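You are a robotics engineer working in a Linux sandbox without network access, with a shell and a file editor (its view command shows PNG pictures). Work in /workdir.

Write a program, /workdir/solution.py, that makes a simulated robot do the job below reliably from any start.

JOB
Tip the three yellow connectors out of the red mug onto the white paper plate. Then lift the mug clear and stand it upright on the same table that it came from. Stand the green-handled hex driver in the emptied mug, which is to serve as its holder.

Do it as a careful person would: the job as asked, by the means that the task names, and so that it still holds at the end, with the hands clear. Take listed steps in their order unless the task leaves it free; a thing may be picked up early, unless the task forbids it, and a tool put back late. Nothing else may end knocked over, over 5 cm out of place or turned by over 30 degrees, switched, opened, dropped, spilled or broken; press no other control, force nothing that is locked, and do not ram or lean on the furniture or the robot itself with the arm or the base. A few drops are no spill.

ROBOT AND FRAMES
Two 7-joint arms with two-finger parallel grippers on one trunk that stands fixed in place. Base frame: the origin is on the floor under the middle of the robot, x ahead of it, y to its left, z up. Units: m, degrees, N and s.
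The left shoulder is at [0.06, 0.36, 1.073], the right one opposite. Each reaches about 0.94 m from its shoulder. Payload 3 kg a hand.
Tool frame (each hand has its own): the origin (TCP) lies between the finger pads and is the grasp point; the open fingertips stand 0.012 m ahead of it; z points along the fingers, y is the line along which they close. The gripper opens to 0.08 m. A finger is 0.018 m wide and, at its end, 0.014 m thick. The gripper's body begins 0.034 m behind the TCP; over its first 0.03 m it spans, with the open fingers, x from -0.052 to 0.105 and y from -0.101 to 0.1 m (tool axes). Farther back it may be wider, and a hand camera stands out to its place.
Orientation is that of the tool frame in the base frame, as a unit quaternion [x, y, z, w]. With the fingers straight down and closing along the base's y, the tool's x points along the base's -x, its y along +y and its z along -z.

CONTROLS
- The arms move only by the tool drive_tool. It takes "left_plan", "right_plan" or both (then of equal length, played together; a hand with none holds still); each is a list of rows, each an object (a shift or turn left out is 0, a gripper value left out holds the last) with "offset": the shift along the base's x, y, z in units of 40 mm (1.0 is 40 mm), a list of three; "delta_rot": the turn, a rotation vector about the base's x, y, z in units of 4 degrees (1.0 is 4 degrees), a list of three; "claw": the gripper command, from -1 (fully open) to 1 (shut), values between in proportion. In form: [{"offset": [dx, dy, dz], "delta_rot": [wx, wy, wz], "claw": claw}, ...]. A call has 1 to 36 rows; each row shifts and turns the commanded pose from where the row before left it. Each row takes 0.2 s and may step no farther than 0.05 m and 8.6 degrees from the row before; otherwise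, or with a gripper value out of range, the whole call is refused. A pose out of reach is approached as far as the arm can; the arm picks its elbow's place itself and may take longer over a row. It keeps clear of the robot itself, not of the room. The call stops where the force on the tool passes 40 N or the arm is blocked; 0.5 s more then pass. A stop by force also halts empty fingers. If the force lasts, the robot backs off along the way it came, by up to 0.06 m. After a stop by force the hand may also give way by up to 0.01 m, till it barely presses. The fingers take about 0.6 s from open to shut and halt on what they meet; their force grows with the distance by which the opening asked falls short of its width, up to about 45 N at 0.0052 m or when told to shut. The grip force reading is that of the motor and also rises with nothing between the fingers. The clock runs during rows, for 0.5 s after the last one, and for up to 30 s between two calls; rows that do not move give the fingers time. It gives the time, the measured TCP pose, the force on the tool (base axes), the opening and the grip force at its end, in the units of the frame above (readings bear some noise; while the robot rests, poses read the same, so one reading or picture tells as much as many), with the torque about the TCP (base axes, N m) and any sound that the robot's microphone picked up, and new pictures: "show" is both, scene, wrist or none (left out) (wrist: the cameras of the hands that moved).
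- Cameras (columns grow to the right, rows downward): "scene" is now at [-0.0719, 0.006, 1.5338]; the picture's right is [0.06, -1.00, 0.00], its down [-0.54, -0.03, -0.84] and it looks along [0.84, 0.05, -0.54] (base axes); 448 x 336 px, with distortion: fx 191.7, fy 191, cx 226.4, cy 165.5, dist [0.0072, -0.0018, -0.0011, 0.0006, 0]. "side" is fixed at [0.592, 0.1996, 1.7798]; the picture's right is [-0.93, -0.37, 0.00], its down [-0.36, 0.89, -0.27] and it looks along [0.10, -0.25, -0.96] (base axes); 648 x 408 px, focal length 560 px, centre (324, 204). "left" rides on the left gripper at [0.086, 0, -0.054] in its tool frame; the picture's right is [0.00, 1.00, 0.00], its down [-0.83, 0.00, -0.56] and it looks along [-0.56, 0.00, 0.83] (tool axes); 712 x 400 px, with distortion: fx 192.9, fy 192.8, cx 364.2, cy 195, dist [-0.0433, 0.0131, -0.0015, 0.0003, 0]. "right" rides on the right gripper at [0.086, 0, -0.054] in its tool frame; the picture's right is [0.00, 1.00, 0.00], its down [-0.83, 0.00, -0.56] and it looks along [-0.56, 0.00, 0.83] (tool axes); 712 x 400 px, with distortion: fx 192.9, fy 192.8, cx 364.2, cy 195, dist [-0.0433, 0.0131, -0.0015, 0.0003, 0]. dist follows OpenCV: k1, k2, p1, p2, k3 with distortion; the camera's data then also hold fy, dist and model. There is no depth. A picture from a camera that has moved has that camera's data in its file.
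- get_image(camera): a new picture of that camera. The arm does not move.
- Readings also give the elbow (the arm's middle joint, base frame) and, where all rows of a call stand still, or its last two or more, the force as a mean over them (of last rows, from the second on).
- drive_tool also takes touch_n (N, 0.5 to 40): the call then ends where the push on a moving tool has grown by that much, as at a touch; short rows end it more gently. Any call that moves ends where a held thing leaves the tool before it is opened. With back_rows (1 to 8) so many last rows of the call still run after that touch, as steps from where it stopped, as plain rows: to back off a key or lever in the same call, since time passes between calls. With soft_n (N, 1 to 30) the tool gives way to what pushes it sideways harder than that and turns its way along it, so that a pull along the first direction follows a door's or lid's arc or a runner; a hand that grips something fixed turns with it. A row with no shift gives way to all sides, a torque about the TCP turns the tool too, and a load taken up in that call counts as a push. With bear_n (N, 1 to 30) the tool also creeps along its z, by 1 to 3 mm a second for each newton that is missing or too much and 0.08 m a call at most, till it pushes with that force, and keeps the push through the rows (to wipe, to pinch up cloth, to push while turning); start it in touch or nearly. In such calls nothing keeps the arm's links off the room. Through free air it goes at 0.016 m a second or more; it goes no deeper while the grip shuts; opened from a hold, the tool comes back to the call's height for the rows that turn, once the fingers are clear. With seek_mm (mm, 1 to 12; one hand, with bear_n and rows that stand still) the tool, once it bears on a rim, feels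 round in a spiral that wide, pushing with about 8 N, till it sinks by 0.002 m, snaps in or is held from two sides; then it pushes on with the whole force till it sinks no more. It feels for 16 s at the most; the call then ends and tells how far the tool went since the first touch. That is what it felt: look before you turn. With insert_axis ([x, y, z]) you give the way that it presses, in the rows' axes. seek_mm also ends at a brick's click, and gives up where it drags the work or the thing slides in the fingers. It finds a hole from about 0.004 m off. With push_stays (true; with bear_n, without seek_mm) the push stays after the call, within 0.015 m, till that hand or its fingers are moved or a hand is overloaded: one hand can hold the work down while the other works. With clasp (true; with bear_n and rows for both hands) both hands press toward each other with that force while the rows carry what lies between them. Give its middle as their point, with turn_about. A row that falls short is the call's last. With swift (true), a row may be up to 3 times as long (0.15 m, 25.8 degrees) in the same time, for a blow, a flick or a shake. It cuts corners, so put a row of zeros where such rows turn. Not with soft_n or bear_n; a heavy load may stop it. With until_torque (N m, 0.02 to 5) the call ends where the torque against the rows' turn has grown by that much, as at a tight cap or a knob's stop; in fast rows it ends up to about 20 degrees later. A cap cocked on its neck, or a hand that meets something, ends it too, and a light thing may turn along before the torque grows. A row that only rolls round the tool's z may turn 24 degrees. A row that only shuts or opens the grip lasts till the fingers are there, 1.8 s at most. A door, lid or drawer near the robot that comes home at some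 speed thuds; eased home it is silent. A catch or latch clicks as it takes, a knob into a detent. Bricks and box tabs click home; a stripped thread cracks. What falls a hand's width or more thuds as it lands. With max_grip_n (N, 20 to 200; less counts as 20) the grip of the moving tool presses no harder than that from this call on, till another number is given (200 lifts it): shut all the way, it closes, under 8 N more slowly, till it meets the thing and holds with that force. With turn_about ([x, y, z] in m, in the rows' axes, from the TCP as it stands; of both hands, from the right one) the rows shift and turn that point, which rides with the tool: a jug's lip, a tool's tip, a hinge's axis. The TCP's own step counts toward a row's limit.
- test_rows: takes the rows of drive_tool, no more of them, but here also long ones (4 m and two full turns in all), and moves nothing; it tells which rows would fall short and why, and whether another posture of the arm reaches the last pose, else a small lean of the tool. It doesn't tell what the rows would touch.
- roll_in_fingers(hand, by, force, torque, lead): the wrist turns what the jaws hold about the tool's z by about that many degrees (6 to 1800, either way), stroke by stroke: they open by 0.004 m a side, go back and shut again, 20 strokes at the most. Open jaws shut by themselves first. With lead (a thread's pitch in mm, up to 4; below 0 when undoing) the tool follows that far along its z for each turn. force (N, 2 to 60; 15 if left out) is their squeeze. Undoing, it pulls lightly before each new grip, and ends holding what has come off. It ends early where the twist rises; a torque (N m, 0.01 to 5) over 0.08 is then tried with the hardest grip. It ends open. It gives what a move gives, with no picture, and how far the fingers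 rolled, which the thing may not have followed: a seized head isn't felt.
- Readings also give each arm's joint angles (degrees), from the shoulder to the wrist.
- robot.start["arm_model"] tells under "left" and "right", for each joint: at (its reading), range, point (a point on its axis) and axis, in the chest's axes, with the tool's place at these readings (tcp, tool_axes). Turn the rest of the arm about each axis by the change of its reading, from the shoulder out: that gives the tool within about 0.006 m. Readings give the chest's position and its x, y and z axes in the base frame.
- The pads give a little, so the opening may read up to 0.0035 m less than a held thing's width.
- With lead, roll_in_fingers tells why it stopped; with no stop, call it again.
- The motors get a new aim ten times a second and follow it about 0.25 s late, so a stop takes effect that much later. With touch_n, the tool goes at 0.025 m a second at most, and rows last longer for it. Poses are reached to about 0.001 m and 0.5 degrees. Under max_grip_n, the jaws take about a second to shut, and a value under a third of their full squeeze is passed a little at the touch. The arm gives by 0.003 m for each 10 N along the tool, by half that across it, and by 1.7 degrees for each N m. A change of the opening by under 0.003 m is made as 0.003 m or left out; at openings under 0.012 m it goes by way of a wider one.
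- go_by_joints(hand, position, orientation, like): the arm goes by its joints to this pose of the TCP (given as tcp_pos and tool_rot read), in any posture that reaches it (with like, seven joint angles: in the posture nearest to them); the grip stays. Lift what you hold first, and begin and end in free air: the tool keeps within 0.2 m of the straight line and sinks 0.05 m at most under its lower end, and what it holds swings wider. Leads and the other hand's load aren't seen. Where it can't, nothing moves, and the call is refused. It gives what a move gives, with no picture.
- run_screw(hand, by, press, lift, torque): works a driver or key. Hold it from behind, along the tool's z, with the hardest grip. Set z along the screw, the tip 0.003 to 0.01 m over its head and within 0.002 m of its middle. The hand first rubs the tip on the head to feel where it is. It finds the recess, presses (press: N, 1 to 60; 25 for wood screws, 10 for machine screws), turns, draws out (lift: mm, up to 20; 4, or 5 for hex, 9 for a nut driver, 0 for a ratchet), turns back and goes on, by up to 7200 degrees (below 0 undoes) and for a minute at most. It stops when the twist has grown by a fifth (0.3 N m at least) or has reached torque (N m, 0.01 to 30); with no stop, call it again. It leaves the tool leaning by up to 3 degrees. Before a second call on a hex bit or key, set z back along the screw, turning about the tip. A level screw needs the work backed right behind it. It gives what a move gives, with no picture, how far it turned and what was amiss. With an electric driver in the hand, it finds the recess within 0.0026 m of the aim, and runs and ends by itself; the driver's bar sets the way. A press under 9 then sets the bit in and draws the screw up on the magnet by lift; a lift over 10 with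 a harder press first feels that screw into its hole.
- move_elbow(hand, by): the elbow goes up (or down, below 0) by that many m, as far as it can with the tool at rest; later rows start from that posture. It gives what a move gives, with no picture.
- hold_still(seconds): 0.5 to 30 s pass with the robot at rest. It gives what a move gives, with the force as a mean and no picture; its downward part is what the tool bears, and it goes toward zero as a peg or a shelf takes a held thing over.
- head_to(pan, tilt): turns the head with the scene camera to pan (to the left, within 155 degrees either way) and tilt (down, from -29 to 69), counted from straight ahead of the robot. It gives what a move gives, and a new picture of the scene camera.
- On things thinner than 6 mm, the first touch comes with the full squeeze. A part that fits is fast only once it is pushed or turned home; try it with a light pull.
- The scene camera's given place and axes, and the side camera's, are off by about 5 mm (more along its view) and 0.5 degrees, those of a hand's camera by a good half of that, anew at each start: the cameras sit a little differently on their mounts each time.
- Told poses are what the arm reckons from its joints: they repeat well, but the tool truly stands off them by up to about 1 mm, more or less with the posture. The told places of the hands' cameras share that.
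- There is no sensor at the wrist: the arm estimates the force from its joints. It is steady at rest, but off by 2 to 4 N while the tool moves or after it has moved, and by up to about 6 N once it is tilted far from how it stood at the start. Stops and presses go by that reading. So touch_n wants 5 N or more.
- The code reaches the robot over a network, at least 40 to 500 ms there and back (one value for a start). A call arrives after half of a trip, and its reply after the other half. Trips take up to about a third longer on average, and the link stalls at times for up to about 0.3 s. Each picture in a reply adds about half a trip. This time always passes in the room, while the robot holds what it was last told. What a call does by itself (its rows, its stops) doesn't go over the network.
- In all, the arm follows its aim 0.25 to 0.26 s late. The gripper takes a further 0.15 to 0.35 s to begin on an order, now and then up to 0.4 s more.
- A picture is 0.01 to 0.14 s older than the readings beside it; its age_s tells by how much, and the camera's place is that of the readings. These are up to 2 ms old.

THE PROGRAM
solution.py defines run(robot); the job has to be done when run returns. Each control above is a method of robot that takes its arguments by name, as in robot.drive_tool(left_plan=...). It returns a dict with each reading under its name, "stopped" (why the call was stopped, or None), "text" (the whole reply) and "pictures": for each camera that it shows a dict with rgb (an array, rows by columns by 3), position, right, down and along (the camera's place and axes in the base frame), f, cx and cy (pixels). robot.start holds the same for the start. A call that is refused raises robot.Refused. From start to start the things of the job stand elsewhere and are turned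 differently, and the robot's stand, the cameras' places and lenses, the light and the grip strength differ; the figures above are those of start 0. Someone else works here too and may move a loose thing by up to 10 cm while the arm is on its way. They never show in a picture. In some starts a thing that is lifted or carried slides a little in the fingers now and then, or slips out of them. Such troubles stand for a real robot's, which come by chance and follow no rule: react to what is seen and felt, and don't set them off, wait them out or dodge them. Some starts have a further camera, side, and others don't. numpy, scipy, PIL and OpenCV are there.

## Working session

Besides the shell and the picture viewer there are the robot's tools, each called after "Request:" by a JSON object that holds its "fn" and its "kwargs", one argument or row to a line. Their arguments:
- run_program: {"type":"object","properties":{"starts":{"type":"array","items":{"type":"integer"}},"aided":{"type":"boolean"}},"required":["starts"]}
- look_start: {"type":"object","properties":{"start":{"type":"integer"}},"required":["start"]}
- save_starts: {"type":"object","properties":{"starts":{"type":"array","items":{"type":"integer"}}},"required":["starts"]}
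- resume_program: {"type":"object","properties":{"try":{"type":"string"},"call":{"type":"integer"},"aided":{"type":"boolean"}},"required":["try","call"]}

Start 0 reads:
time: 0.0
left_tcp_pos: [0.5486, 0.1967, 1.0488]
left_tool_rot: [0.0, 1.0, 0.0, 0.001]
left_ft_force: [0.0, 0.0, 0.0]
left_torque: [0.0, 0.0, 0.0]
left_gripper_width: 0.0801
left_grip_force: 0.0
left_joint angles: [12.6, -4.2, 5.8, 127.0, 0.5, 57.1, 18.1]
left_elbow: [0.1159, 0.3392, 1.3941]
right_tcp_pos: [0.5435, -0.1521, 1.0721]
right_tool_rot: [0.0, 1.0, 0.0, 0.0]
right_ft_force: [0.0, 0.0, 0.0]
right_torque: [0.0, 0.0, 0.0]
right_gripper_width: 0.0801
right_grip_force: 0.1
right_joint angles: [18.5, -3.6, 4.7, 122.7, 0.3, 60.9, 23.0]
right_elbow: [0.117, -0.334, 1.394]
chest position: [0.0, 0.0, 1.0733]
chest axes: [[1.0, 0.0, 0.0], [0.0, 1.0, 0.0], [0.0, 0.0, 1.0]]
head pan, tilt: [3.7, 32.5]
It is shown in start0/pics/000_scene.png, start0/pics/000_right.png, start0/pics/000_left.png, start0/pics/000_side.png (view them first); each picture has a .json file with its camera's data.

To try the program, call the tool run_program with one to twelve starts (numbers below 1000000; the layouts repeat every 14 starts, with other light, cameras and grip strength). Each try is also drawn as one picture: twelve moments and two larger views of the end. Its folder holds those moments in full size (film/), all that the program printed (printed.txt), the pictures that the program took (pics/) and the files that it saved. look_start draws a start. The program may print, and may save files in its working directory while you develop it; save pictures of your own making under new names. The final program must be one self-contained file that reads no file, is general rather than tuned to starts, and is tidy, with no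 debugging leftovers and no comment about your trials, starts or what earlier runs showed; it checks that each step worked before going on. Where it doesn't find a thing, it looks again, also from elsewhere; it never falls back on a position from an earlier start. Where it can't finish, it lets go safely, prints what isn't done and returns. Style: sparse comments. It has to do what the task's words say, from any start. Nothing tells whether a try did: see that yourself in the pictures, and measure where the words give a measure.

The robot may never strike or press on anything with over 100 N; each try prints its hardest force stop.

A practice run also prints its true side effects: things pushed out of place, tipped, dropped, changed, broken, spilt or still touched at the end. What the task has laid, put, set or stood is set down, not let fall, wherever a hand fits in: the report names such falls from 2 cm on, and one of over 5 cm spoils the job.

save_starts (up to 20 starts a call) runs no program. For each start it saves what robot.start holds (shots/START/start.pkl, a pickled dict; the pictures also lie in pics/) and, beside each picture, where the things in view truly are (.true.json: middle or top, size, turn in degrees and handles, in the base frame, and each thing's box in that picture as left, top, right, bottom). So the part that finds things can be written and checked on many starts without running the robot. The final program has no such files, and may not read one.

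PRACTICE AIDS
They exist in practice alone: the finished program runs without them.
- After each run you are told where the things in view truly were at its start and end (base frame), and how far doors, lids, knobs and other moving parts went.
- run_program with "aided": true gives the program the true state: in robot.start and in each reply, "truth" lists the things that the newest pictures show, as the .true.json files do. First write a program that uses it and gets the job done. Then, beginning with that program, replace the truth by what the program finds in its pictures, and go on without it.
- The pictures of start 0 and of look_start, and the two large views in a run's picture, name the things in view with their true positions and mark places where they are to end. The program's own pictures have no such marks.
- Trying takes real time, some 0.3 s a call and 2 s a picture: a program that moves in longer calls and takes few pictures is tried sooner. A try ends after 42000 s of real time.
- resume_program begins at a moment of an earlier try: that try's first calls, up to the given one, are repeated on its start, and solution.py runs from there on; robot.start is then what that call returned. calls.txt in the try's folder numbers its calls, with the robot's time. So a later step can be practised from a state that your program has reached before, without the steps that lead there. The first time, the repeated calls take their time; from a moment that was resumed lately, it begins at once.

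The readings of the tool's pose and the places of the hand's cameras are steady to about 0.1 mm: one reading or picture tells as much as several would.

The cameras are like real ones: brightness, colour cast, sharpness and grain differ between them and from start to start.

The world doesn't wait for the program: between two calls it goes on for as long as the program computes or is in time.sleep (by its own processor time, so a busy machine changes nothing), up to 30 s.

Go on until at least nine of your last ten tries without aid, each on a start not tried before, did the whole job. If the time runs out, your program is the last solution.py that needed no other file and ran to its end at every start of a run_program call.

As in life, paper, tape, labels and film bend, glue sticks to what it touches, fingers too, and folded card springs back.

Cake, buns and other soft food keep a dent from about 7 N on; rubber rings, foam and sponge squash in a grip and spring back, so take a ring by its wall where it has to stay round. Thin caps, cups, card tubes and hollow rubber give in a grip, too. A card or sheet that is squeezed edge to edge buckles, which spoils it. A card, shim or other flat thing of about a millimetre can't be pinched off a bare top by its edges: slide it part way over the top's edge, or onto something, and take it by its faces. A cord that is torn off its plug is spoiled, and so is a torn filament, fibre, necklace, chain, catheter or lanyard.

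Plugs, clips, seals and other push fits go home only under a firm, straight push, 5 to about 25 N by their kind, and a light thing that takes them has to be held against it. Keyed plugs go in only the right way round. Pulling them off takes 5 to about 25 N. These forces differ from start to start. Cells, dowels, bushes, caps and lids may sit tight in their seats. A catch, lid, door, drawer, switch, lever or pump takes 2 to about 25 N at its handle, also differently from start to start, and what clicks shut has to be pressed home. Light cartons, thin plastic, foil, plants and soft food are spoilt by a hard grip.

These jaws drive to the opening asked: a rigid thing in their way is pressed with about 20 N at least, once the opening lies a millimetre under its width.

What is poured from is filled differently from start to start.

```bash
cd /workdir; ls -laR . | head -50; cat start0/pics/*.json; nproc; free -g; python3 -c "import cv2, scipy, numpy, sys; print(cv2.__version__, scipy.__version__, numpy.__version__, sys.version)"
```

```text
.:
total 16
drwxr-xr-x  4 agent agent 4096 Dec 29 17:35 .
drwxr-xr-x 22 root  root  4096 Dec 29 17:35 ..
drwxr-xr-x  2 agent agent 4096 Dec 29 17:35 pics
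drwxr-xr-x  3 agent agent 4096 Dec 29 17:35 start0

./pics:
total 8
drwxr-xr-x 2 agent agent 4096 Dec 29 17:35 .
drwxr-xr-x 4 agent agent 4096 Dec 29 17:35 ..

./start0:
total 12
drwxr-xr-x 3 agent agent 4096 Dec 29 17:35 .
drwxr-xr-x 4 agent agent 4096 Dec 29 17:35 ..
drwxr-xr-x 2 agent agent 4096 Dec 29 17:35 pics

./start0/pics:
total 1416
drwxr-xr-x 2 agent agent   4096 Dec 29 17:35 .
drwxr-xr-x 3 agent agent   4096 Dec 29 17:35 ..
-rw-r--r-- 1 agent agent    275 Jan  1  1970 000_left.json
-rw-r--r-- 1 agent agent 431058 Jan  1  1970 000_left.png
-rw-r--r-- 1 agent agent    273 Jan  1  1970 000_right.json
-rw-r--r-- 1 agent agent 359246 Jan  1  1970 000_right.png
-rw-r--r-- 1 agent agent    277 Jan  1  1970 000_scene.json
-rw-r--r-- 1 agent agent 239100 Jan  1  1970 000_scene.png
-rw-r--r-- 1 agent agent    198 Jan  1  1970 000_side.json
-rw-r--r-- 1 agent agent 388045 Jan  1  1970 000_side.png
{"position": [0.4632, 0.1975, 1.1023], "right": [0.0001, 1.0, -0.0017], "down": [0.8261, 0.0008, 0.5635], "along": [0.5635, -0.0015, -0.8261], "f": 192.9, "cx": 364.2, "cy": 195.0, "fy": 192.8, "dist": [-0.0433, 0.0131, -0.0015, 0.0003, 0], "model": "radial", "age_s": 0.105}{"position": [0.457, -0.1525, 1.1255], "right": [-0.0, 1.0, -0.0015], "down": [0.8276, 0.0008, 0.5613], "along": [0.5613, -0.0012, -0.8276], "f": 192.9, "cx": 364.2, "cy": 195.0, "fy": 192.8, "dist": [-0.0433, 0.0131, -0.0015, 0.0003, 0], "model": "radial", "age_s": 0.098}{"position": [-0.0719, 0.006, 1.5338], "right": [0.0647, -0.9979, 0.0], "down": [-0.5367, -0.0348, -0.8431], "along": [0.8413, 0.0545, -0.5378], "f": 191.7, "cx": 226.4, "cy": 165.5, "fy": 191.0, "dist": [0.0072, -0.0018, -0.0011, 0.0006, 0], "model": "radial", "age_s": 0.104}{"position": [0.592, 0.1996, 1.7798], "right": [-0.9271, -0.3748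, 0.0], "down": [-0.3611, 0.8932, -0.2681], "along": [0.1005, -0.2485, -0.9634], "f": 560.5, "cx": 324.0, "cy": 204.0, "age_s": 0.121}2
               total        used        free      shared  buff/cache   available
Mem:               3           0           3           0           0           3
Swap:              0           0           0
4.12.0 1.16.1 2.3.5 3.13.15 (main, Aug  5 2026, 12:25:43) [GCC 15.3.0]
```

View /workdir/start0/pics/000_scene.png

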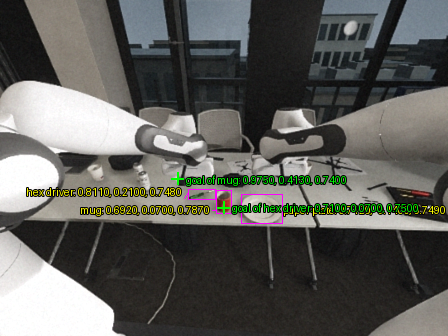

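View /workdir/start0/pics/000_right.png

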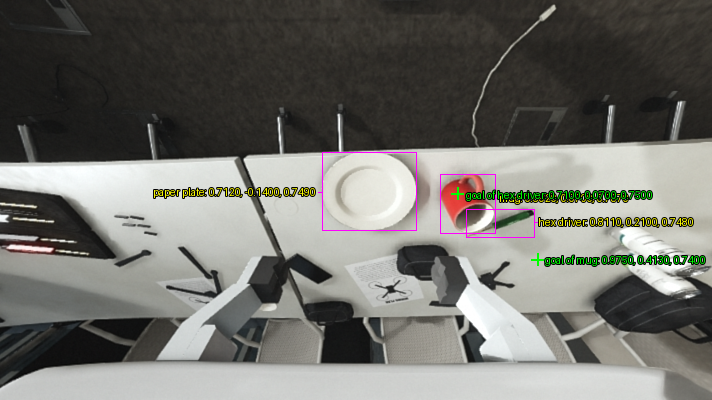

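View /workdir/start0/pics/000_left.png

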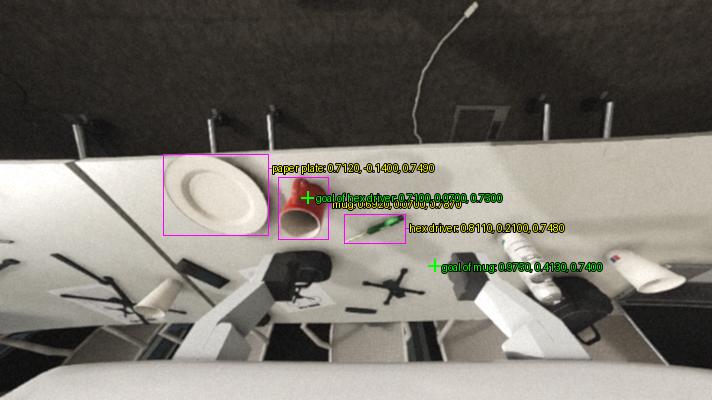

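View /workdir/start0/pics/000_side.png

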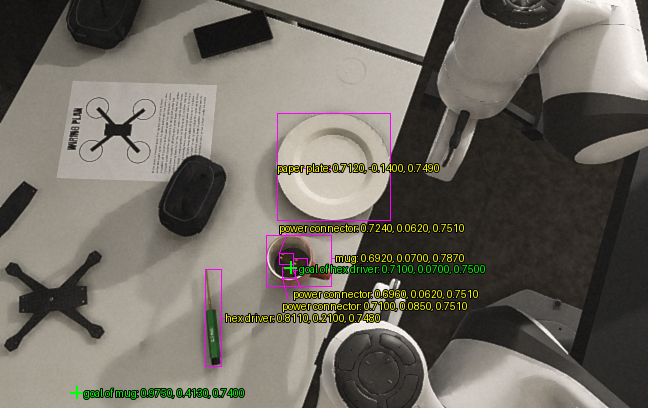

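Request:
{"fn": "save_starts", "kwargs": {
  "starts": [0,1,2,3,4,5,6,7,8,9,10,11,12,13]
}}

```text
shots/0: start.pkl, pics/000_scene.true.json, pics/000_right.true.json, pics/000_left.true.json, pics/000_side.true.json
shots/1: start.pkl, pics/000_scene.true.json, pics/000_right.true.json, pics/000_left.true.json, pics/000_side.true.json
shots/2: start.pkl, pics/000_scene.true.json, pics/000_right.true.json, pics/000_left.true.json, pics/000_side.true.json
shots/3: start.pkl, pics/000_scene.true.json, pics/000_right.true.json, pics/000_left.true.json, pics/000_side.true.json
shots/4: start.pkl, pics/000_scene.true.json, pics/000_right.true.json, pics/000_left.true.json, pics/000_side.true.json
shots/5: start.pkl, pics/000_scene.true.json, pics/000_right.true.json, pics/000_left.true.json, pics/000_side.true.json
shots/6: start.pkl, pics/000_scene.true.json, pics/000_right.true.json, pics/000_left.true.json, pics/000_side.true.json
shots/7: start.pkl, pics/000_scene.true.json, pics/000_right.true.json, pics/000_left.true.json, pics/000_side.true.json
shots/8: start.pkl, pics/000_scene.true.json, pics/000_right.true.json, pics/000_left.true.json, pics/000_side.true.json
shots/9: start.pkl, pics/000_scene.true.json, pics/000_right.true.json, pics/000_left.true.json, pics/000_side.true.json
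shots/10: start.pkl, pics/000_scene.true.json, pics/000_right.true.json, pics/000_left.true.json, pics/000_side.true.json
shots/11: start.pkl, pics/000_scene.true.json, pics/000_right.true.json, pics/000_left.true.json, pics/000_side.true.json
shots/12: start.pkl, pics/000_scene.true.json, pics/000_right.true.json, pics/000_left.true.json, pics/000_side.true.json
shots/13: start.pkl, pics/000_scene.true.json, pics/000_right.true.json, pics/000_left.true.json, pics/000_side.true.json
```

```bash
cd /workdir; ls shots/0 shots/0/pics; cat shots/0/pics/000_side.true.json; echo; cat shots/0/pics/000_right.true.json; python3 -c "
import pickle
d=pickle.load(open('shots/0/start.pkl','rb'))
for k,v in d.items():
    if k=='pictures':
        for c,p in v.items(): print(c,{a:(b if a!='rgb' else b.shape) for a,b in p.items()})
    else: print(k,repr(v))
"
```

```text
shots/0:
pics
start.pkl

shots/0/pics:
000_left.json
000_left.png
000_left.true.json
000_right.json
000_right.png
000_right.true.json
000_scene.json
000_scene.png
000_scene.true.json
000_side.json
000_side.png
000_side.true.json
{"time_s": 0.0, "things": [{"name": "mug", "centre": [0.692, 0.07, 0.787], "size": [0.116, 0.078, 0.095], "yaw": 180.0, "tilt": 0, "foot_top_z": [0.74, 0.835], "handles": [[0.638, 0.07, 0.795]], "box": [266, 235, 331, 286]}, {"name": "paper plate", "centre": [0.712, -0.14, 0.749], "size": [0.22, 0.22, 0.018], "yaw": -76.0, "tilt": 0, "foot_top_z": [0.74, 0.758], "box": [277, 113, 390, 220]}, {"name": "power connector", "centre": [0.696, 0.062, 0.751], "size": [0.016, 0.016, 0.008], "yaw": 0.0, "tilt": 0, "foot_top_z": [0.747, 0.755], "box": [293, 258, 307, 270]}, {"name": "power connector", "centre": [0.724, 0.062, 0.751], "size": [0.016, 0.016, 0.008], "yaw": 0.0, "tilt": 0, "foot_top_z": [0.747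, 0.755], "box": [279, 253, 293, 264]}, {"name": "power connector", "centre": [0.71, 0.085, 0.751], "size": [0.016, 0.016, 0.008], "yaw": 0.0, "tilt": 0, "foot_top_z": [0.747, 0.755], "box": [282, 267, 295, 278]}, {"name": "second window-side table top", "top": [0.975, 0.413, 0.74], "size": [1.57, 0.7], "yaw": -88.0}, {"name": "hex driver", "centre": [0.811, 0.21, 0.748], "size": [0.172, 0.017, 0.017], "yaw": -59.0, "tilt": 0, "foot_top_z": [0.74, 0.757], "box": [205, 269, 221, 366]}]}
{"time_s": 0.0, "things": [{"name": "mug", "centre": [0.692, 0.07, 0.787], "size": [0.116, 0.078, 0.095], "yaw": 180.0, "tilt": 0, "foot_top_z": [0.74, 0.835], "handles": [[0.638, 0.07, 0.795]], "box": [440, 174, 495, 233]}, {"name": "paper plate", "centre": [0.712, -0.14, 0.749], "size": [0.22, 0.22, 0.018], "yaw": -76.0, "tilt": 0, "foot_top_z": [0.74, 0.758], "box": [322, 152, 416, 230]}, {"name": "power connector", "centre": [0.696, 0.062, 0.751], "size": [0.016, 0.016, 0.008], "yaw": 0.0, "tilt": 0, "foot_top_z": [0.747, 0.755]}, {"name": "power connector", "centre": [0.724, 0.062, 0.751], "size": [0.016, 0.016, 0.008], "yaw": 0.0, "tilt": 0, "foot_top_z": [0.747, 0.755]}, {"name": "power connector", "centre": [0.71, 0.085, 0.751], "size": [0.016, 0.016, 0.008], "yaw": 0.0, "tilt": 0, "foot_top_z": [0.747, 0.755]}, {"name": "second window-side table top", "top": [0.975, 0.413, 0.74], "size": [1.57, 0.7], "yaw": -88.0}, {"name": "hex driver", "centre": [0.811, 0.21, 0.748], "size": [0.172, 0.017, 0.017], "yaw": -59.0, "tilt": 0, "foot_top_z": [0.74, 0.757], "box": [466, 209, 534, 237]}]}stopped None
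text 'time: 0.0\nleft_tcp_pos: [0.5486, 0.1967, 1.0488]\nleft_tool_rot: [0.0, 1.0, 0.0, 0.001]\nleft_ft_force: [0.0, 0.0, 0.0]\nleft_torque: [0.0, 0.0, 0.0]\nleft_gripper_width: 0.0801\nleft_grip_force: 0.0\nleft_joint angles: [12.6, -4.2, 5.8, 127.0, 0.5, 57.1, 18.1]\nleft_elbow: [0.1159, 0.3392, 1.3941]\nright_tcp_pos: [0.5435, -0.1521, 1.0721]\nright_tool_rot: [0.0, 1.0, 0.0, 0.0]\nright_ft_force: [0.0, 0.0, 0.0]\nright_torque: [0.0, 0.0, 0.0]\nright_gripper_width: 0.0801\nright_grip_force: 0.1\nright_joint angles: [18.5, -3.6, 4.7, 122.7, 0.3, 60.9, 23.0]\nright_elbow: [0.117, -0.334, 1.394]\nchest position: [0.0, 0.0, 1.0733]\nchest axes: [[1.0, 0.0, 0.0], [0.0, 1.0, 0.0], [0.0, 0.0, 1.0]]\nhead pan, tilt: [3.7, 32.5]'
time 0.0
left_tcp_pos [0.5486, 0.1967, 1.0488]
left_tool_rot [0.0, 1.0, 0.0, 0.001]
left_ft_force [0.0, 0.0, 0.0]
left_torque [0.0, 0.0, 0.0]
left_gripper_width 0.0801
left_grip_force 0.0
left_joint angles [12.6, -4.2, 5.8, 127.0, 0.5, 57.1, 18.1]
left_elbow [0.1159, 0.3392, 1.3941]
right_tcp_pos [0.5435, -0.1521, 1.0721]
right_tool_rot [0.0, 1.0, 0.0, 0.0]
right_ft_force [0.0, 0.0, 0.0]
right_torque [0.0, 0.0, 0.0]
right_gripper_width 0.0801
right_grip_force 0.1
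right_joint angles [18.5, -3.6, 4.7, 122.7, 0.3, 60.9, 23.0]
right_elbow [0.117, -0.334, 1.394]
chest position [0.0, 0.0, 1.0733]
chest axes [[1.0, 0.0, 0.0], [0.0, 1.0, 0.0], [0.0, 0.0, 1.0]]
head pan, tilt [3.7, 32.5]
scene {'position': array([-0.0719,  0.006 ,  1.5338]), 'right': array([ 0.0647, -0.9979,  0.    ]), 'down': array([-0.5367, -0.0348, -0.8431]), 'along': array([ 0.8413,  0.0545, -0.5378]), 'f': 191.7, 'cx': 226.4, 'cy': 165.5, 'fy': 191.0, 'dist': array([ 0.0072, -0.0018, -0.0011,  0.0006,  0.    ]), 'model': 'radial', 'age_s': 0.104, 'rgb': (336, 448, 3)}
right {'position': array([ 0.457 , -0.1525,  1.1255]), 'right': array([-0.    ,  1.    , -0.0015]), 'down': array([8.276e-01, 8.000e-04, 5.613e-01]), 'along': array([ 0.5613, -0.0012, -0.8276]), 'f': 192.9, 'cx': 364.2, 'cy': 195.0, 'fy': 192.8, 'dist': array([-0.0433,  0.0131, -0.0015,  0.0003,  0.    ]), 'model': 'radial', 'age_s': 0.098, 'rgb': (400, 712, 3)}
left {'position': array([0.4632, 0.1975, 1.1023]), 'right': array([ 1.0e-04,  1.0e+00, -1.7e-03]), 'down': array([8.261e-01, 8.000e-04, 5.635e-01]), 'along': array([ 0.5635, -0.0015, -0.8261]), 'f': 192.9, 'cx': 364.2, 'cy': 195.0, 'fy': 192.8, 'dist': array([-0.0433,  0.0131, -0.0015,  0.0003,  0.    ]), 'model': 'radial', 'age_s': 0.105, 'rgb': (400, 712, 3)}
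side {'position': array([0.592 , 0.1996, 1.7798]), 'right': array([-0.9271, -0.3748,  0.    ]), 'down': array([-0.3611,  0.8932, -0.2681]), 'along': array([ 0.1005, -0.2485, -0.9634]), 'f': 560.5, 'cx': 324.0, 'cy': 204.0, 'age_s': 0.121, 'rgb': (408, 648, 3)}
arm_model {'left': {'at': [12.57, -4.19, 5.81, 126.97, 0.47, 57.06, 18.07], 'range': [[-164.0, 164.0], [-99.0, 99.0], [-164.0, 164.0], [6.0, 174.0], [-164.0, 164.0], [-33.0, 179.0], [-209.0, 119.0]], 'point': [[0.06, 0.36, 0.0], [0.06, 0.36, 0.0], [0.0374, 0.365, 0.3152], [0.1155, 0.3391, 0.3212], [0.4646, 0.2242, 0.1825], [0.4646, 0.2242, 0.1825], [0.5485, 0.1969, 0.0757]], 'axis': [[0.0, 0.0, -1.0], [0.2177, 0.976, 0.0], [0.0714, -0.0159, -0.9973], [0.3151, 0.949, 0.0074], [-0.799, 0.2611, 0.5417], [0.3109, 0.9505, 0.0005], [-0.0025, 0.0003, 1.0]], 'slides': [False, False, False, False, False, False, False], 'tcp': [0.5487, 0.1968, -0.0243], 'tool_axes': [[-1.0, 0.0006, -0.0025], [0.0006, 1.0, -0.0003], [0.0025, -0.0003, -1.0]]}, 'right': {'at': [18.48, -3.6, 4.69, 122.65, 0.34, 60.94, 23.01], 'range': [[-164.0, 164.0], [-99.0, 99.0], [-164.0, 164.0], [6.0, 174.0], [-164.0, 164.0], [-33.0, 179.0], [-209.0, 119.0]], 'point': [[0.06, -0.36, 0.0], [0.06, -0.36, 0.0], [0.0412, -0.3663, 0.3154], [0.1169, -0.3339, 0.3205], [0.4625, -0.1866, 0.2061], [0.4625, -0.1866, 0.2061], [0.5435, -0.1522, 0.099]], 'axis': [[0.0, 0.0, 1.0], [-0.317, 0.9484, 0.0], [-0.0595, -0.0199, 0.998], [-0.3934, 0.9193, -0.0051], [0.8045, 0.3416, -0.4859], [-0.3908, 0.9205, 0.0], [-0.0002, -0.0001, -1.0]], 'slides': [False, False, False, False, False, False, False], 'tcp': [0.5435, -0.1522, -0.001], 'tool_axes': [[-1.0, 0.0, 0.0002], [0.0, 1.0, -0.0001], [-0.0002, -0.0001, -1.0]]}}
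```

```bash
cd /workdir; mkdir -p dev view; cat > dev/truth.py <<'E'
import json,glob,pickle,numpy as np
for s in range(14):
    d=pickle.load(open(f'shots/{s}/start.pkl','rb'))
    th={}
    for f in glob.glob(f'shots/{s}/pics/*.true.json'):
        for t in json.load(open(f))['things']:
            th[(t['name'],tuple(t.get('centre',t.get('top'))))]=t
    print('==',s,list(d['pictures']),d['left_tcp_pos'],d['right_tcp_pos'],d['chest position'],d['head pan, tilt'], d['pictures']['left']['f'],d['pictures']['left']['rgb'].shape)
    for k,t in sorted(th.items()):
        print('   ',{a:b for a,b in t.items() if a not in('box',)})
E
python3 dev/truth.py
```

```text
== 0 ['scene', 'right', 'left', 'side'] [0.5486, 0.1967, 1.0488] [0.5435, -0.1521, 1.0721] [0.0, 0.0, 1.0733] [3.7, 32.5] 192.9 (400, 712, 3)
    {'name': 'hex driver', 'centre': [0.811, 0.21, 0.748], 'size': [0.172, 0.017, 0.017], 'yaw': -59.0, 'tilt': 0, 'foot_top_z': [0.74, 0.757]}
    {'name': 'mug', 'centre': [0.692, 0.07, 0.787], 'size': [0.116, 0.078, 0.095], 'yaw': 180.0, 'tilt': 0, 'foot_top_z': [0.74, 0.835], 'handles': [[0.638, 0.07, 0.795]]}
    {'name': 'paper plate', 'centre': [0.712, -0.14, 0.749], 'size': [0.22, 0.22, 0.018], 'yaw': -76.0, 'tilt': 0, 'foot_top_z': [0.74, 0.758]}
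    {'name': 'power connector', 'centre': [0.696, 0.062, 0.751], 'size': [0.016, 0.016, 0.008], 'yaw': 0.0, 'tilt': 0, 'foot_top_z': [0.747, 0.755]}
    {'name': 'power connector', 'centre': [0.71, 0.085, 0.751], 'size': [0.016, 0.016, 0.008], 'yaw': 0.0, 'tilt': 0, 'foot_top_z': [0.747, 0.755]}
    {'name': 'power connector', 'centre': [0.724, 0.062, 0.751], 'size': [0.016, 0.016, 0.008], 'yaw': 0.0, 'tilt': 0, 'foot_top_z': [0.747, 0.755]}
    {'name': 'second window-side table top', 'top': [0.975, 0.413, 0.74], 'size': [1.57, 0.7], 'yaw': -88.0}
== 1 ['scene', 'right', 'left', 'side'] [0.5073, 0.1329, 1.1557] [0.4859, -0.2516, 1.0998] [0.0002, -0.0001, 1.073] [-24.9, 42.9] 192.9 (400, 712, 3)
    {'name': 'hex driver', 'centre': [0.762, 0.095, 0.748], 'size': [0.172, 0.017, 0.017], 'yaw': 143.0, 'tilt': 0, 'foot_top_z': [0.74, 0.757]}
    {'name': 'mug', 'centre': [0.642, -0.03, 0.787], 'size': [0.116, 0.078, 0.095], 'yaw': 180.0, 'tilt': 0, 'foot_top_z': [0.74, 0.835], 'handles': [[0.588, -0.03, 0.795]]}
    {'name': 'paper plate', 'centre': [0.735, -0.366, 0.749], 'size': [0.22, 0.22, 0.018], 'yaw': 95.0, 'tilt': 0, 'foot_top_z': [0.74, 0.758]}
    {'name': 'power connector', 'centre': [0.646, -0.038, 0.751], 'size': [0.016, 0.016, 0.008], 'yaw': 0.0, 'tilt': 0, 'foot_top_z': [0.747, 0.755]}
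    {'name': 'power connector', 'centre': [0.66, -0.015, 0.751], 'size': [0.016, 0.016, 0.008], 'yaw': 0.0, 'tilt': 0, 'foot_top_z': [0.747, 0.755]}
    {'name': 'power connector', 'centre': [0.674, -0.038, 0.751], 'size': [0.016, 0.016, 0.008], 'yaw': 0.0, 'tilt': 0, 'foot_top_z': [0.747, 0.755]}
    {'name': 'second window-side table top', 'top': [0.925, 0.313, 0.74], 'size': [1.57, 0.7], 'yaw': -88.0}
== 2 ['scene', 'right', 'left', 'side'] [0.5675, 0.1552, 1.0824] [0.5948, -0.3141, 1.0735] [-0.0002, -0.0, 1.0729] [-21.0, 41.0] 192.9 (400, 712, 3)
    {'name': 'hex driver', 'centre': [0.818, 0.191, 0.748], 'size': [0.172, 0.017, 0.017], 'yaw': 125.0, 'tilt': 0, 'foot_top_z': [0.74, 0.757]}
    {'name': 'mug', 'centre': [0.642, 0.02, 0.787], 'size': [0.116, 0.078, 0.095], 'yaw': 180.0, 'tilt': 0, 'foot_top_z': [0.74, 0.835], 'handles': [[0.588, 0.02, 0.795]]}
    {'name': 'paper plate', 'centre': [0.676, -0.209, 0.749], 'size': [0.22, 0.22, 0.018], 'yaw': 0.0, 'tilt': 0, 'foot_top_z': [0.74, 0.758]}
    {'name': 'power connector', 'centre': [0.646, 0.012, 0.751], 'size': [0.016, 0.016, 0.008], 'yaw': 0.0, 'tilt': 0, 'foot_top_z': [0.747, 0.755]}
    {'name': 'power connector', 'centre': [0.66, 0.035, 0.751], 'size': [0.016, 0.016, 0.008], 'yaw': 0.0, 'tilt': 0, 'foot_top_z': [0.747, 0.755]}
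    {'name': 'power connector', 'centre': [0.674, 0.012, 0.751], 'size': [0.016, 0.016, 0.008], 'yaw': 0.0, 'tilt': 0, 'foot_top_z': [0.747, 0.755]}
    {'name': 'second window-side table top', 'top': [0.925, 0.363, 0.74], 'size': [1.57, 0.7], 'yaw': -88.0}
== 3 ['scene', 'right', 'left', 'side'] [0.5313, 0.2804, 1.052] [0.5606, -0.1517, 1.1114] [-0.0002, 0.0001, 1.0729] [-10.5, 38.2] 192.9 (400, 712, 3)
    {'name': 'hex driver', 'centre': [0.813, 0.389, 0.748], 'size': [0.172, 0.017, 0.017], 'yaw': 129.0, 'tilt': 0, 'foot_top_z': [0.74, 0.757]}
    {'name': 'mug', 'centre': [0.642, 0.07, 0.787], 'size': [0.116, 0.078, 0.095], 'yaw': 180.0, 'tilt': 0, 'foot_top_z': [0.74, 0.835], 'handles': [[0.588, 0.07, 0.795]]}
    {'name': 'paper plate', 'centre': [0.664, -0.185, 0.749], 'size': [0.22, 0.22, 0.018], 'yaw': 85.0, 'tilt': 0, 'foot_top_z': [0.74, 0.758]}
    {'name': 'power connector', 'centre': [0.646, 0.062, 0.751], 'size': [0.016, 0.016, 0.008], 'yaw': 0.0, 'tilt': 0, 'foot_top_z': [0.747, 0.755]}
    {'name': 'power connector', 'centre': [0.66, 0.085, 0.751], 'size': [0.016, 0.016, 0.008], 'yaw': 0.0, 'tilt': 0, 'foot_top_z': [0.747, 0.755]}
    {'name': 'power connector', 'centre': [0.674, 0.062, 0.751], 'size': [0.016, 0.016, 0.008], 'yaw': 0.0, 'tilt': 0, 'foot_top_z': [0.747, 0.755]}
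    {'name': 'second window-side table top', 'top': [0.925, 0.413, 0.74], 'size': [1.57, 0.7], 'yaw': -88.0}
== 4 ['scene', 'right', 'left', 'side'] [0.6146, 0.2288, 1.0868] [0.4798, -0.2768, 1.1015] [-0.0, -0.0, 1.073] [-4.8, 38.1] 192.9 (400, 712, 3)
    {'name': 'hex driver', 'centre': [0.659, 0.316, 0.748], 'size': [0.172, 0.017, 0.017], 'yaw': -4.0, 'tilt': 0, 'foot_top_z': [0.74, 0.757]}
    {'name': 'mug', 'centre': [0.642, 0.02, 0.787], 'size': [0.116, 0.078, 0.095], 'yaw': 180.0, 'tilt': 0, 'foot_top_z': [0.74, 0.835], 'handles': [[0.588, 0.02, 0.795]]}
    {'name': 'paper plate', 'centre': [0.669, -0.264, 0.749], 'size': [0.22, 0.22, 0.018], 'yaw': 69.0, 'tilt': 0, 'foot_top_z': [0.74, 0.758]}
    {'name': 'power connector', 'centre': [0.646, 0.012, 0.751], 'size': [0.016, 0.016, 0.008], 'yaw': 0.0, 'tilt': 0, 'foot_top_z': [0.747, 0.755]}
    {'name': 'power connector', 'centre': [0.66, 0.035, 0.751], 'size': [0.016, 0.016, 0.008], 'yaw': 0.0, 'tilt': 0, 'foot_top_z': [0.747, 0.755]}
    {'name': 'power connector', 'centre': [0.674, 0.012, 0.751], 'size': [0.016, 0.016, 0.008], 'yaw': 0.0, 'tilt': 0, 'foot_top_z': [0.747, 0.755]}
    {'name': 'second window-side table top', 'top': [0.925, 0.363, 0.74], 'size': [1.57, 0.7], 'yaw': -88.0}
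    {'name': 'slim can', 'centre': [0.782, 0.516, 0.807], 'size': [0.053, 0.053, 0.134], 'yaw': 55.0, 'tilt': 0, 'foot_top_z': [0.74, 0.874]}
== 5 ['scene', 'right', 'left', 'side'] [0.4818, 0.2324, 1.081] [0.6157, -0.2919, 1.0683] [0.0001, 0.0, 1.073] [0.3, 37.8] 192.9 (400, 712, 3)
    {'name': 'hex driver', 'centre': [0.621, 0.374, 0.748], 'size': [0.172, 0.017, 0.017], 'yaw': -4.0, 'tilt': 0, 'foot_top_z': [0.74, 0.757]}
    {'name': 'mug', 'centre': [0.642, -0.03, 0.787], 'size': [0.116, 0.078, 0.095], 'yaw': 180.0, 'tilt': 0, 'foot_top_z': [0.74, 0.835], 'handles': [[0.588, -0.03, 0.795]]}
    {'name': 'paper plate', 'centre': [0.669, -0.229, 0.749], 'size': [0.22, 0.22, 0.018], 'yaw': 95.0, 'tilt': 0, 'foot_top_z': [0.74, 0.758]}
    {'name': 'power connector', 'centre': [0.646, -0.038, 0.751], 'size': [0.016, 0.016, 0.008], 'yaw': 0.0, 'tilt': 0, 'foot_top_z': [0.747, 0.755]}
    {'name': 'power connector', 'centre': [0.66, -0.015, 0.751], 'size': [0.016, 0.016, 0.008], 'yaw': 0.0, 'tilt': 0, 'foot_top_z': [0.747, 0.755]}
    {'name': 'power connector', 'centre': [0.674, -0.038, 0.751], 'size': [0.016, 0.016, 0.008], 'yaw': 0.0, 'tilt': 0, 'foot_top_z': [0.747, 0.755]}
    {'name': 'second window-side table top', 'top': [0.925, 0.313, 0.74], 'size': [1.57, 0.7], 'yaw': -88.0}
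== 6 ['scene', 'right', 'left', 'side'] [0.5403, 0.2266, 1.0498] [0.5584, -0.2339, 1.0832] [0.0001, -0.0, 1.0731] [-4.8, 39.8] 192.9 (400, 712, 3)
    {'name': 'hex driver', 'centre': [0.608, 0.324, 0.748], 'size': [0.172, 0.017, 0.017], 'yaw': -62.0, 'tilt': 0, 'foot_top_z': [0.74, 0.757]}
    {'name': 'mug', 'centre': [0.642, 0.02, 0.787], 'size': [0.116, 0.078, 0.095], 'yaw': 180.0, 'tilt': 0, 'foot_top_z': [0.74, 0.835], 'handles': [[0.588, 0.02, 0.795]]}
    {'name': 'paper plate', 'centre': [0.685, -0.198, 0.749], 'size': [0.22, 0.22, 0.018], 'yaw': 99.0, 'tilt': 0, 'foot_top_z': [0.74, 0.758]}
    {'name': 'power connector', 'centre': [0.646, 0.012, 0.751], 'size': [0.016, 0.016, 0.008], 'yaw': 0.0, 'tilt': 0, 'foot_top_z': [0.747, 0.755]}
    {'name': 'power connector', 'centre': [0.66, 0.035, 0.751], 'size': [0.016, 0.016, 0.008], 'yaw': 0.0, 'tilt': 0, 'foot_top_z': [0.747, 0.755]}
    {'name': 'power connector', 'centre': [0.674, 0.012, 0.751], 'size': [0.016, 0.016, 0.008], 'yaw': 0.0, 'tilt': 0, 'foot_top_z': [0.747, 0.755]}
    {'name': 'second window-side table top', 'top': [0.925, 0.363, 0.74], 'size': [1.57, 0.7], 'yaw': -88.0}
    {'name': 'slim can', 'centre': [0.782, 0.516, 0.807], 'size': [0.053, 0.053, 0.134], 'yaw': 55.0, 'tilt': 0, 'foot_top_z': [0.74, 0.874]}
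== 7 ['scene', 'right', 'left', 'side'] [0.485, 0.1747, 1.1152] [0.5569, -0.2218, 1.092] [-0.0001, 0.0, 1.0729] [-1.9, 50.3] 192.9 (400, 712, 3)
    {'name': 'hex driver', 'centre': [0.754, 0.215, 0.748], 'size': [0.172, 0.017, 0.017], 'yaw': -124.0, 'tilt': 0, 'foot_top_z': [0.74, 0.757]}
    {'name': 'mug', 'centre': [0.642, 0.02, 0.787], 'size': [0.116, 0.078, 0.095], 'yaw': 180.0, 'tilt': 0, 'foot_top_z': [0.74, 0.835], 'handles': [[0.588, 0.02, 0.795]]}
    {'name': 'paper plate', 'centre': [0.68, -0.243, 0.749], 'size': [0.22, 0.22, 0.018], 'yaw': -83.0, 'tilt': 0, 'foot_top_z': [0.74, 0.758]}
    {'name': 'power connector', 'centre': [0.646, 0.012, 0.751], 'size': [0.016, 0.016, 0.008], 'yaw': 0.0, 'tilt': 0, 'foot_top_z': [0.747, 0.755]}
    {'name': 'power connector', 'centre': [0.66, 0.035, 0.751], 'size': [0.016, 0.016, 0.008], 'yaw': 0.0, 'tilt': 0, 'foot_top_z': [0.747, 0.755]}
    {'name': 'power connector', 'centre': [0.674, 0.012, 0.751], 'size': [0.016, 0.016, 0.008], 'yaw': 0.0, 'tilt': 0, 'foot_top_z': [0.747, 0.755]}
    {'name': 'second window-side table top', 'top': [0.925, 0.363, 0.74], 'size': [1.57, 0.7], 'yaw': -88.0}
== 8 ['scene', 'right', 'left', 'side'] [0.6833, 0.1478, 1.1208] [0.52, -0.2763, 1.0473] [-0.0001, -0.0001, 1.073] [-7.0, 52.7] 192.9 (400, 712, 3)
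    {'name': 'hex driver', 'centre': [0.751, 0.114, 0.748], 'size': [0.172, 0.017, 0.017], 'yaw': -91.0, 'tilt': 0, 'foot_top_z': [0.74, 0.757]}
    {'name': 'mug', 'centre': [0.642, 0.02, 0.787], 'size': [0.116, 0.078, 0.095], 'yaw': 180.0, 'tilt': 0, 'foot_top_z': [0.74, 0.835], 'handles': [[0.588, 0.02, 0.795]]}
    {'name': 'paper plate', 'centre': [0.674, -0.313, 0.749], 'size': [0.22, 0.22, 0.018], 'yaw': 176.0, 'tilt': 0, 'foot_top_z': [0.74, 0.758]}
    {'name': 'power connector', 'centre': [0.646, 0.012, 0.751], 'size': [0.016, 0.016, 0.008], 'yaw': 0.0, 'tilt': 0, 'foot_top_z': [0.747, 0.755]}
    {'name': 'power connector', 'centre': [0.66, 0.035, 0.751], 'size': [0.016, 0.016, 0.008], 'yaw': 0.0, 'tilt': 0, 'foot_top_z': [0.747, 0.755]}
    {'name': 'power connector', 'centre': [0.674, 0.012, 0.751], 'size': [0.016, 0.016, 0.008], 'yaw': 0.0, 'tilt': 0, 'foot_top_z': [0.747, 0.755]}
    {'name': 'second window-side table top', 'top': [0.925, 0.363, 0.74], 'size': [1.57, 0.7], 'yaw': -88.0}
    {'name': 'tool pouch', 'centre': [0.887, -0.027, 0.791], 'size': [0.151, 0.098, 0.102], 'yaw': 90.0, 'tilt': 0, 'foot_top_z': [0.74, 0.842]}
== 9 ['scene', 'right', 'left', 'side'] [0.5137, 0.2024, 1.1175] [0.5268, -0.2019, 1.0745] [0.0001, -0.0, 1.0729] [8.5, 54.8] 192.9 (400, 712, 3)
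    {'name': 'hex driver', 'centre': [0.79, 0.397, 0.748], 'size': [0.172, 0.017, 0.017], 'yaw': 42.0, 'tilt': 0, 'foot_top_z': [0.74, 0.757]}
    {'name': 'mug', 'centre': [0.642, 0.07, 0.787], 'size': [0.116, 0.078, 0.095], 'yaw': 180.0, 'tilt': 0, 'foot_top_z': [0.74, 0.835], 'handles': [[0.588, 0.07, 0.795]]}
    {'name': 'paper plate', 'centre': [0.662, -0.206, 0.749], 'size': [0.22, 0.22, 0.018], 'yaw': 4.0, 'tilt': 0, 'foot_top_z': [0.74, 0.758]}
    {'name': 'power connector', 'centre': [0.646, 0.062, 0.751], 'size': [0.016, 0.016, 0.008], 'yaw': 0.0, 'tilt': 0, 'foot_top_z': [0.747, 0.755]}
    {'name': 'power connector', 'centre': [0.66, 0.085, 0.751], 'size': [0.016, 0.016, 0.008], 'yaw': 0.0, 'tilt': 0, 'foot_top_z': [0.747, 0.755]}
    {'name': 'power connector', 'centre': [0.674, 0.062, 0.751], 'size': [0.016, 0.016, 0.008], 'yaw': 0.0, 'tilt': 0, 'foot_top_z': [0.747, 0.755]}
    {'name': 'second window-side table top', 'top': [0.925, 0.413, 0.74], 'size': [1.57, 0.7], 'yaw': -88.0}
== 10 ['scene', 'right', 'left', 'side'] [0.4525, 0.264, 1.0666] [0.5396, -0.255, 1.0967] [0.0, -0.0, 1.0731] [-20.1, 40.6] 192.9 (400, 712, 3)
    {'name': 'hex driver', 'centre': [0.84, 0.206, 0.748], 'size': [0.172, 0.017, 0.017], 'yaw': 13.0, 'tilt': 0, 'foot_top_z': [0.74, 0.757]}
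    {'name': 'mug', 'centre': [0.692, 0.07, 0.787], 'size': [0.116, 0.078, 0.095], 'yaw': 180.0, 'tilt': 0, 'foot_top_z': [0.74, 0.835], 'handles': [[0.638, 0.07, 0.795]]}
    {'name': 'paper plate', 'centre': [0.748, -0.133, 0.749], 'size': [0.22, 0.22, 0.018], 'yaw': 3.0, 'tilt': 0, 'foot_top_z': [0.74, 0.758]}
    {'name': 'power connector', 'centre': [0.696, 0.062, 0.751], 'size': [0.016, 0.016, 0.008], 'yaw': 0.0, 'tilt': 0, 'foot_top_z': [0.747, 0.755]}
    {'name': 'power connector', 'centre': [0.71, 0.085, 0.751], 'size': [0.016, 0.016, 0.008], 'yaw': 0.0, 'tilt': 0, 'foot_top_z': [0.747, 0.755]}
    {'name': 'second window-side table top', 'top': [0.975, 0.413, 0.74], 'size': [1.57, 0.7], 'yaw': -88.0}
== 11 ['scene', 'right', 'left', 'side'] [0.5987, 0.2511, 1.1087] [0.4811, -0.2207, 1.1131] [0.0, -0.0001, 1.073] [5.7, 51.7] 192.9 (400, 712, 3)
    {'name': 'hex driver', 'centre': [0.831, 0.28, 0.748], 'size': [0.172, 0.017, 0.017], 'yaw': -100.0, 'tilt': 0, 'foot_top_z': [0.74, 0.757]}
    {'name': 'mug', 'centre': [0.642, 0.02, 0.787], 'size': [0.116, 0.078, 0.095], 'yaw': 180.0, 'tilt': 0, 'foot_top_z': [0.74, 0.835], 'handles': [[0.588, 0.02, 0.795]]}
    {'name': 'paper plate', 'centre': [0.727, -0.301, 0.749], 'size': [0.22, 0.22, 0.018], 'yaw': -72.0, 'tilt': 0, 'foot_top_z': [0.74, 0.758]}
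    {'name': 'power connector', 'centre': [0.646, 0.012, 0.751], 'size': [0.016, 0.016, 0.008], 'yaw': 0.0, 'tilt': 0, 'foot_top_z': [0.747, 0.755]}
    {'name': 'power connector', 'centre': [0.66, 0.035, 0.751], 'size': [0.016, 0.016, 0.008], 'yaw': 0.0, 'tilt': 0, 'foot_top_z': [0.747, 0.755]}
    {'name': 'power connector', 'centre': [0.674, 0.012, 0.751], 'size': [0.016, 0.016, 0.008], 'yaw': 0.0, 'tilt': 0, 'foot_top_z': [0.747, 0.755]}
    {'name': 'second window-side table top', 'top': [0.925, 0.363, 0.74], 'size': [1.57, 0.7], 'yaw': -88.0}
    {'name': 'slim can', 'centre': [0.782, 0.516, 0.807], 'size': [0.053, 0.053, 0.134], 'yaw': 55.0, 'tilt': 0, 'foot_top_z': [0.74, 0.874]}
== 12 ['scene', 'right', 'left', 'side'] [0.6659, 0.1184, 1.0838] [0.6031, -0.3041, 1.0655] [-0.0001, -0.0001, 1.0731] [-20.8, 53.7] 192.9 (400, 712, 3)
    {'name': 'hex driver', 'centre': [0.837, 0.125, 0.748], 'size': [0.172, 0.017, 0.017], 'yaw': 43.0, 'tilt': 0, 'foot_top_z': [0.74, 0.757]}
    {'name': 'mug', 'centre': [0.642, -0.03, 0.787], 'size': [0.116, 0.078, 0.095], 'yaw': 180.0, 'tilt': 0, 'foot_top_z': [0.74, 0.835], 'handles': [[0.588, -0.03, 0.795]]}
    {'name': 'paper plate', 'centre': [0.7, -0.296, 0.749], 'size': [0.22, 0.22, 0.018], 'yaw': -90.0, 'tilt': 0, 'foot_top_z': [0.74, 0.758]}
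    {'name': 'power connector', 'centre': [0.646, -0.038, 0.751], 'size': [0.016, 0.016, 0.008], 'yaw': 0.0, 'tilt': 0, 'foot_top_z': [0.747, 0.755]}
    {'name': 'power connector', 'centre': [0.66, -0.015, 0.751], 'size': [0.016, 0.016, 0.008], 'yaw': 0.0, 'tilt': 0, 'foot_top_z': [0.747, 0.755]}
    {'name': 'power connector', 'centre': [0.674, -0.038, 0.751], 'size': [0.016, 0.016, 0.008], 'yaw': 0.0, 'tilt': 0, 'foot_top_z': [0.747, 0.755]}
    {'name': 'second window-side table top', 'top': [0.925, 0.313, 0.74], 'size': [1.57, 0.7], 'yaw': -88.0}
    {'name': 'tool pouch', 'centre': [0.887, -0.077, 0.791], 'size': [0.151, 0.098, 0.102], 'yaw': 90.0, 'tilt': 0, 'foot_top_z': [0.74, 0.842]}
== 13 ['scene', 'right', 'left', 'side'] [0.6373, 0.1707, 1.0961] [0.5217, -0.3385, 1.125] [0.0, 0.0001, 1.0731] [-12.7, 37.2] 192.9 (400, 712, 3)
    {'name': 'hex driver', 'centre': [0.742, 0.219, 0.748], 'size': [0.172, 0.017, 0.017], 'yaw': 40.0, 'tilt': 0, 'foot_top_z': [0.74, 0.757]}
    {'name': 'mug', 'centre': [0.642, 0.02, 0.787], 'size': [0.116, 0.078, 0.095], 'yaw': 180.0, 'tilt': 0, 'foot_top_z': [0.74, 0.835], 'handles': [[0.588, 0.02, 0.795]]}
    {'name': 'paper plate', 'centre': [0.678, -0.297, 0.749], 'size': [0.22, 0.22, 0.018], 'yaw': 165.0, 'tilt': 0, 'foot_top_z': [0.74, 0.758]}
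    {'name': 'power connector', 'centre': [0.646, 0.012, 0.751], 'size': [0.016, 0.016, 0.008], 'yaw': 0.0, 'tilt': 0, 'foot_top_z': [0.747, 0.755]}
    {'name': 'power connector', 'centre': [0.66, 0.035, 0.751], 'size': [0.016, 0.016, 0.008], 'yaw': 0.0, 'tilt': 0, 'foot_top_z': [0.747, 0.755]}
    {'name': 'power connector', 'centre': [0.674, 0.012, 0.751], 'size': [0.016, 0.016, 0.008], 'yaw': 0.0, 'tilt': 0, 'foot_top_z': [0.747, 0.755]}
    {'name': 'second window-side table top', 'top': [0.925, 0.363, 0.74], 'size': [1.57, 0.7], 'yaw': -88.0}
```

```bash
cd /workdir; cat > dev/mont.py <<'E'
import pickle,numpy as np,cv2
for cam in ['left','right','scene','side']:
  ims=[]
  for s in range(14):
    d=pickle.load(open(f'shots/{s}/start.pkl','rb'))
    if cam in d['pictures']:
        im=d['pictures'][cam]['rgb'][...,::-1].copy()
        cv2.putText(im,str(s),(5,25),0,0.9,(0,255,255),2)
        ims.append(im)
  H=max(i.shape[0] for i in ims);W=max(i.shape[1] for i in ims)
  ims=[cv2.copyMakeBorder(i,0,H-i.shape[0],0,W-i.shape[1],0) for i in ims]
  while len(ims)%8: ims.append(np.zeros_like(ims[0]))
  for k in range(len(ims)//8):
    g=ims[k*8:k*8+8]
    cv2.imwrite(f'view/{cam}{k}.png',np.vstack([np.hstack(g[i*2:i*2+2]) for i in range(4)]))
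E
python3 dev/mont.py; ls view
```

```text
left0.png
left1.png
right0.png
right1.png
scene0.png
scene1.png
side0.png
side1.png
```

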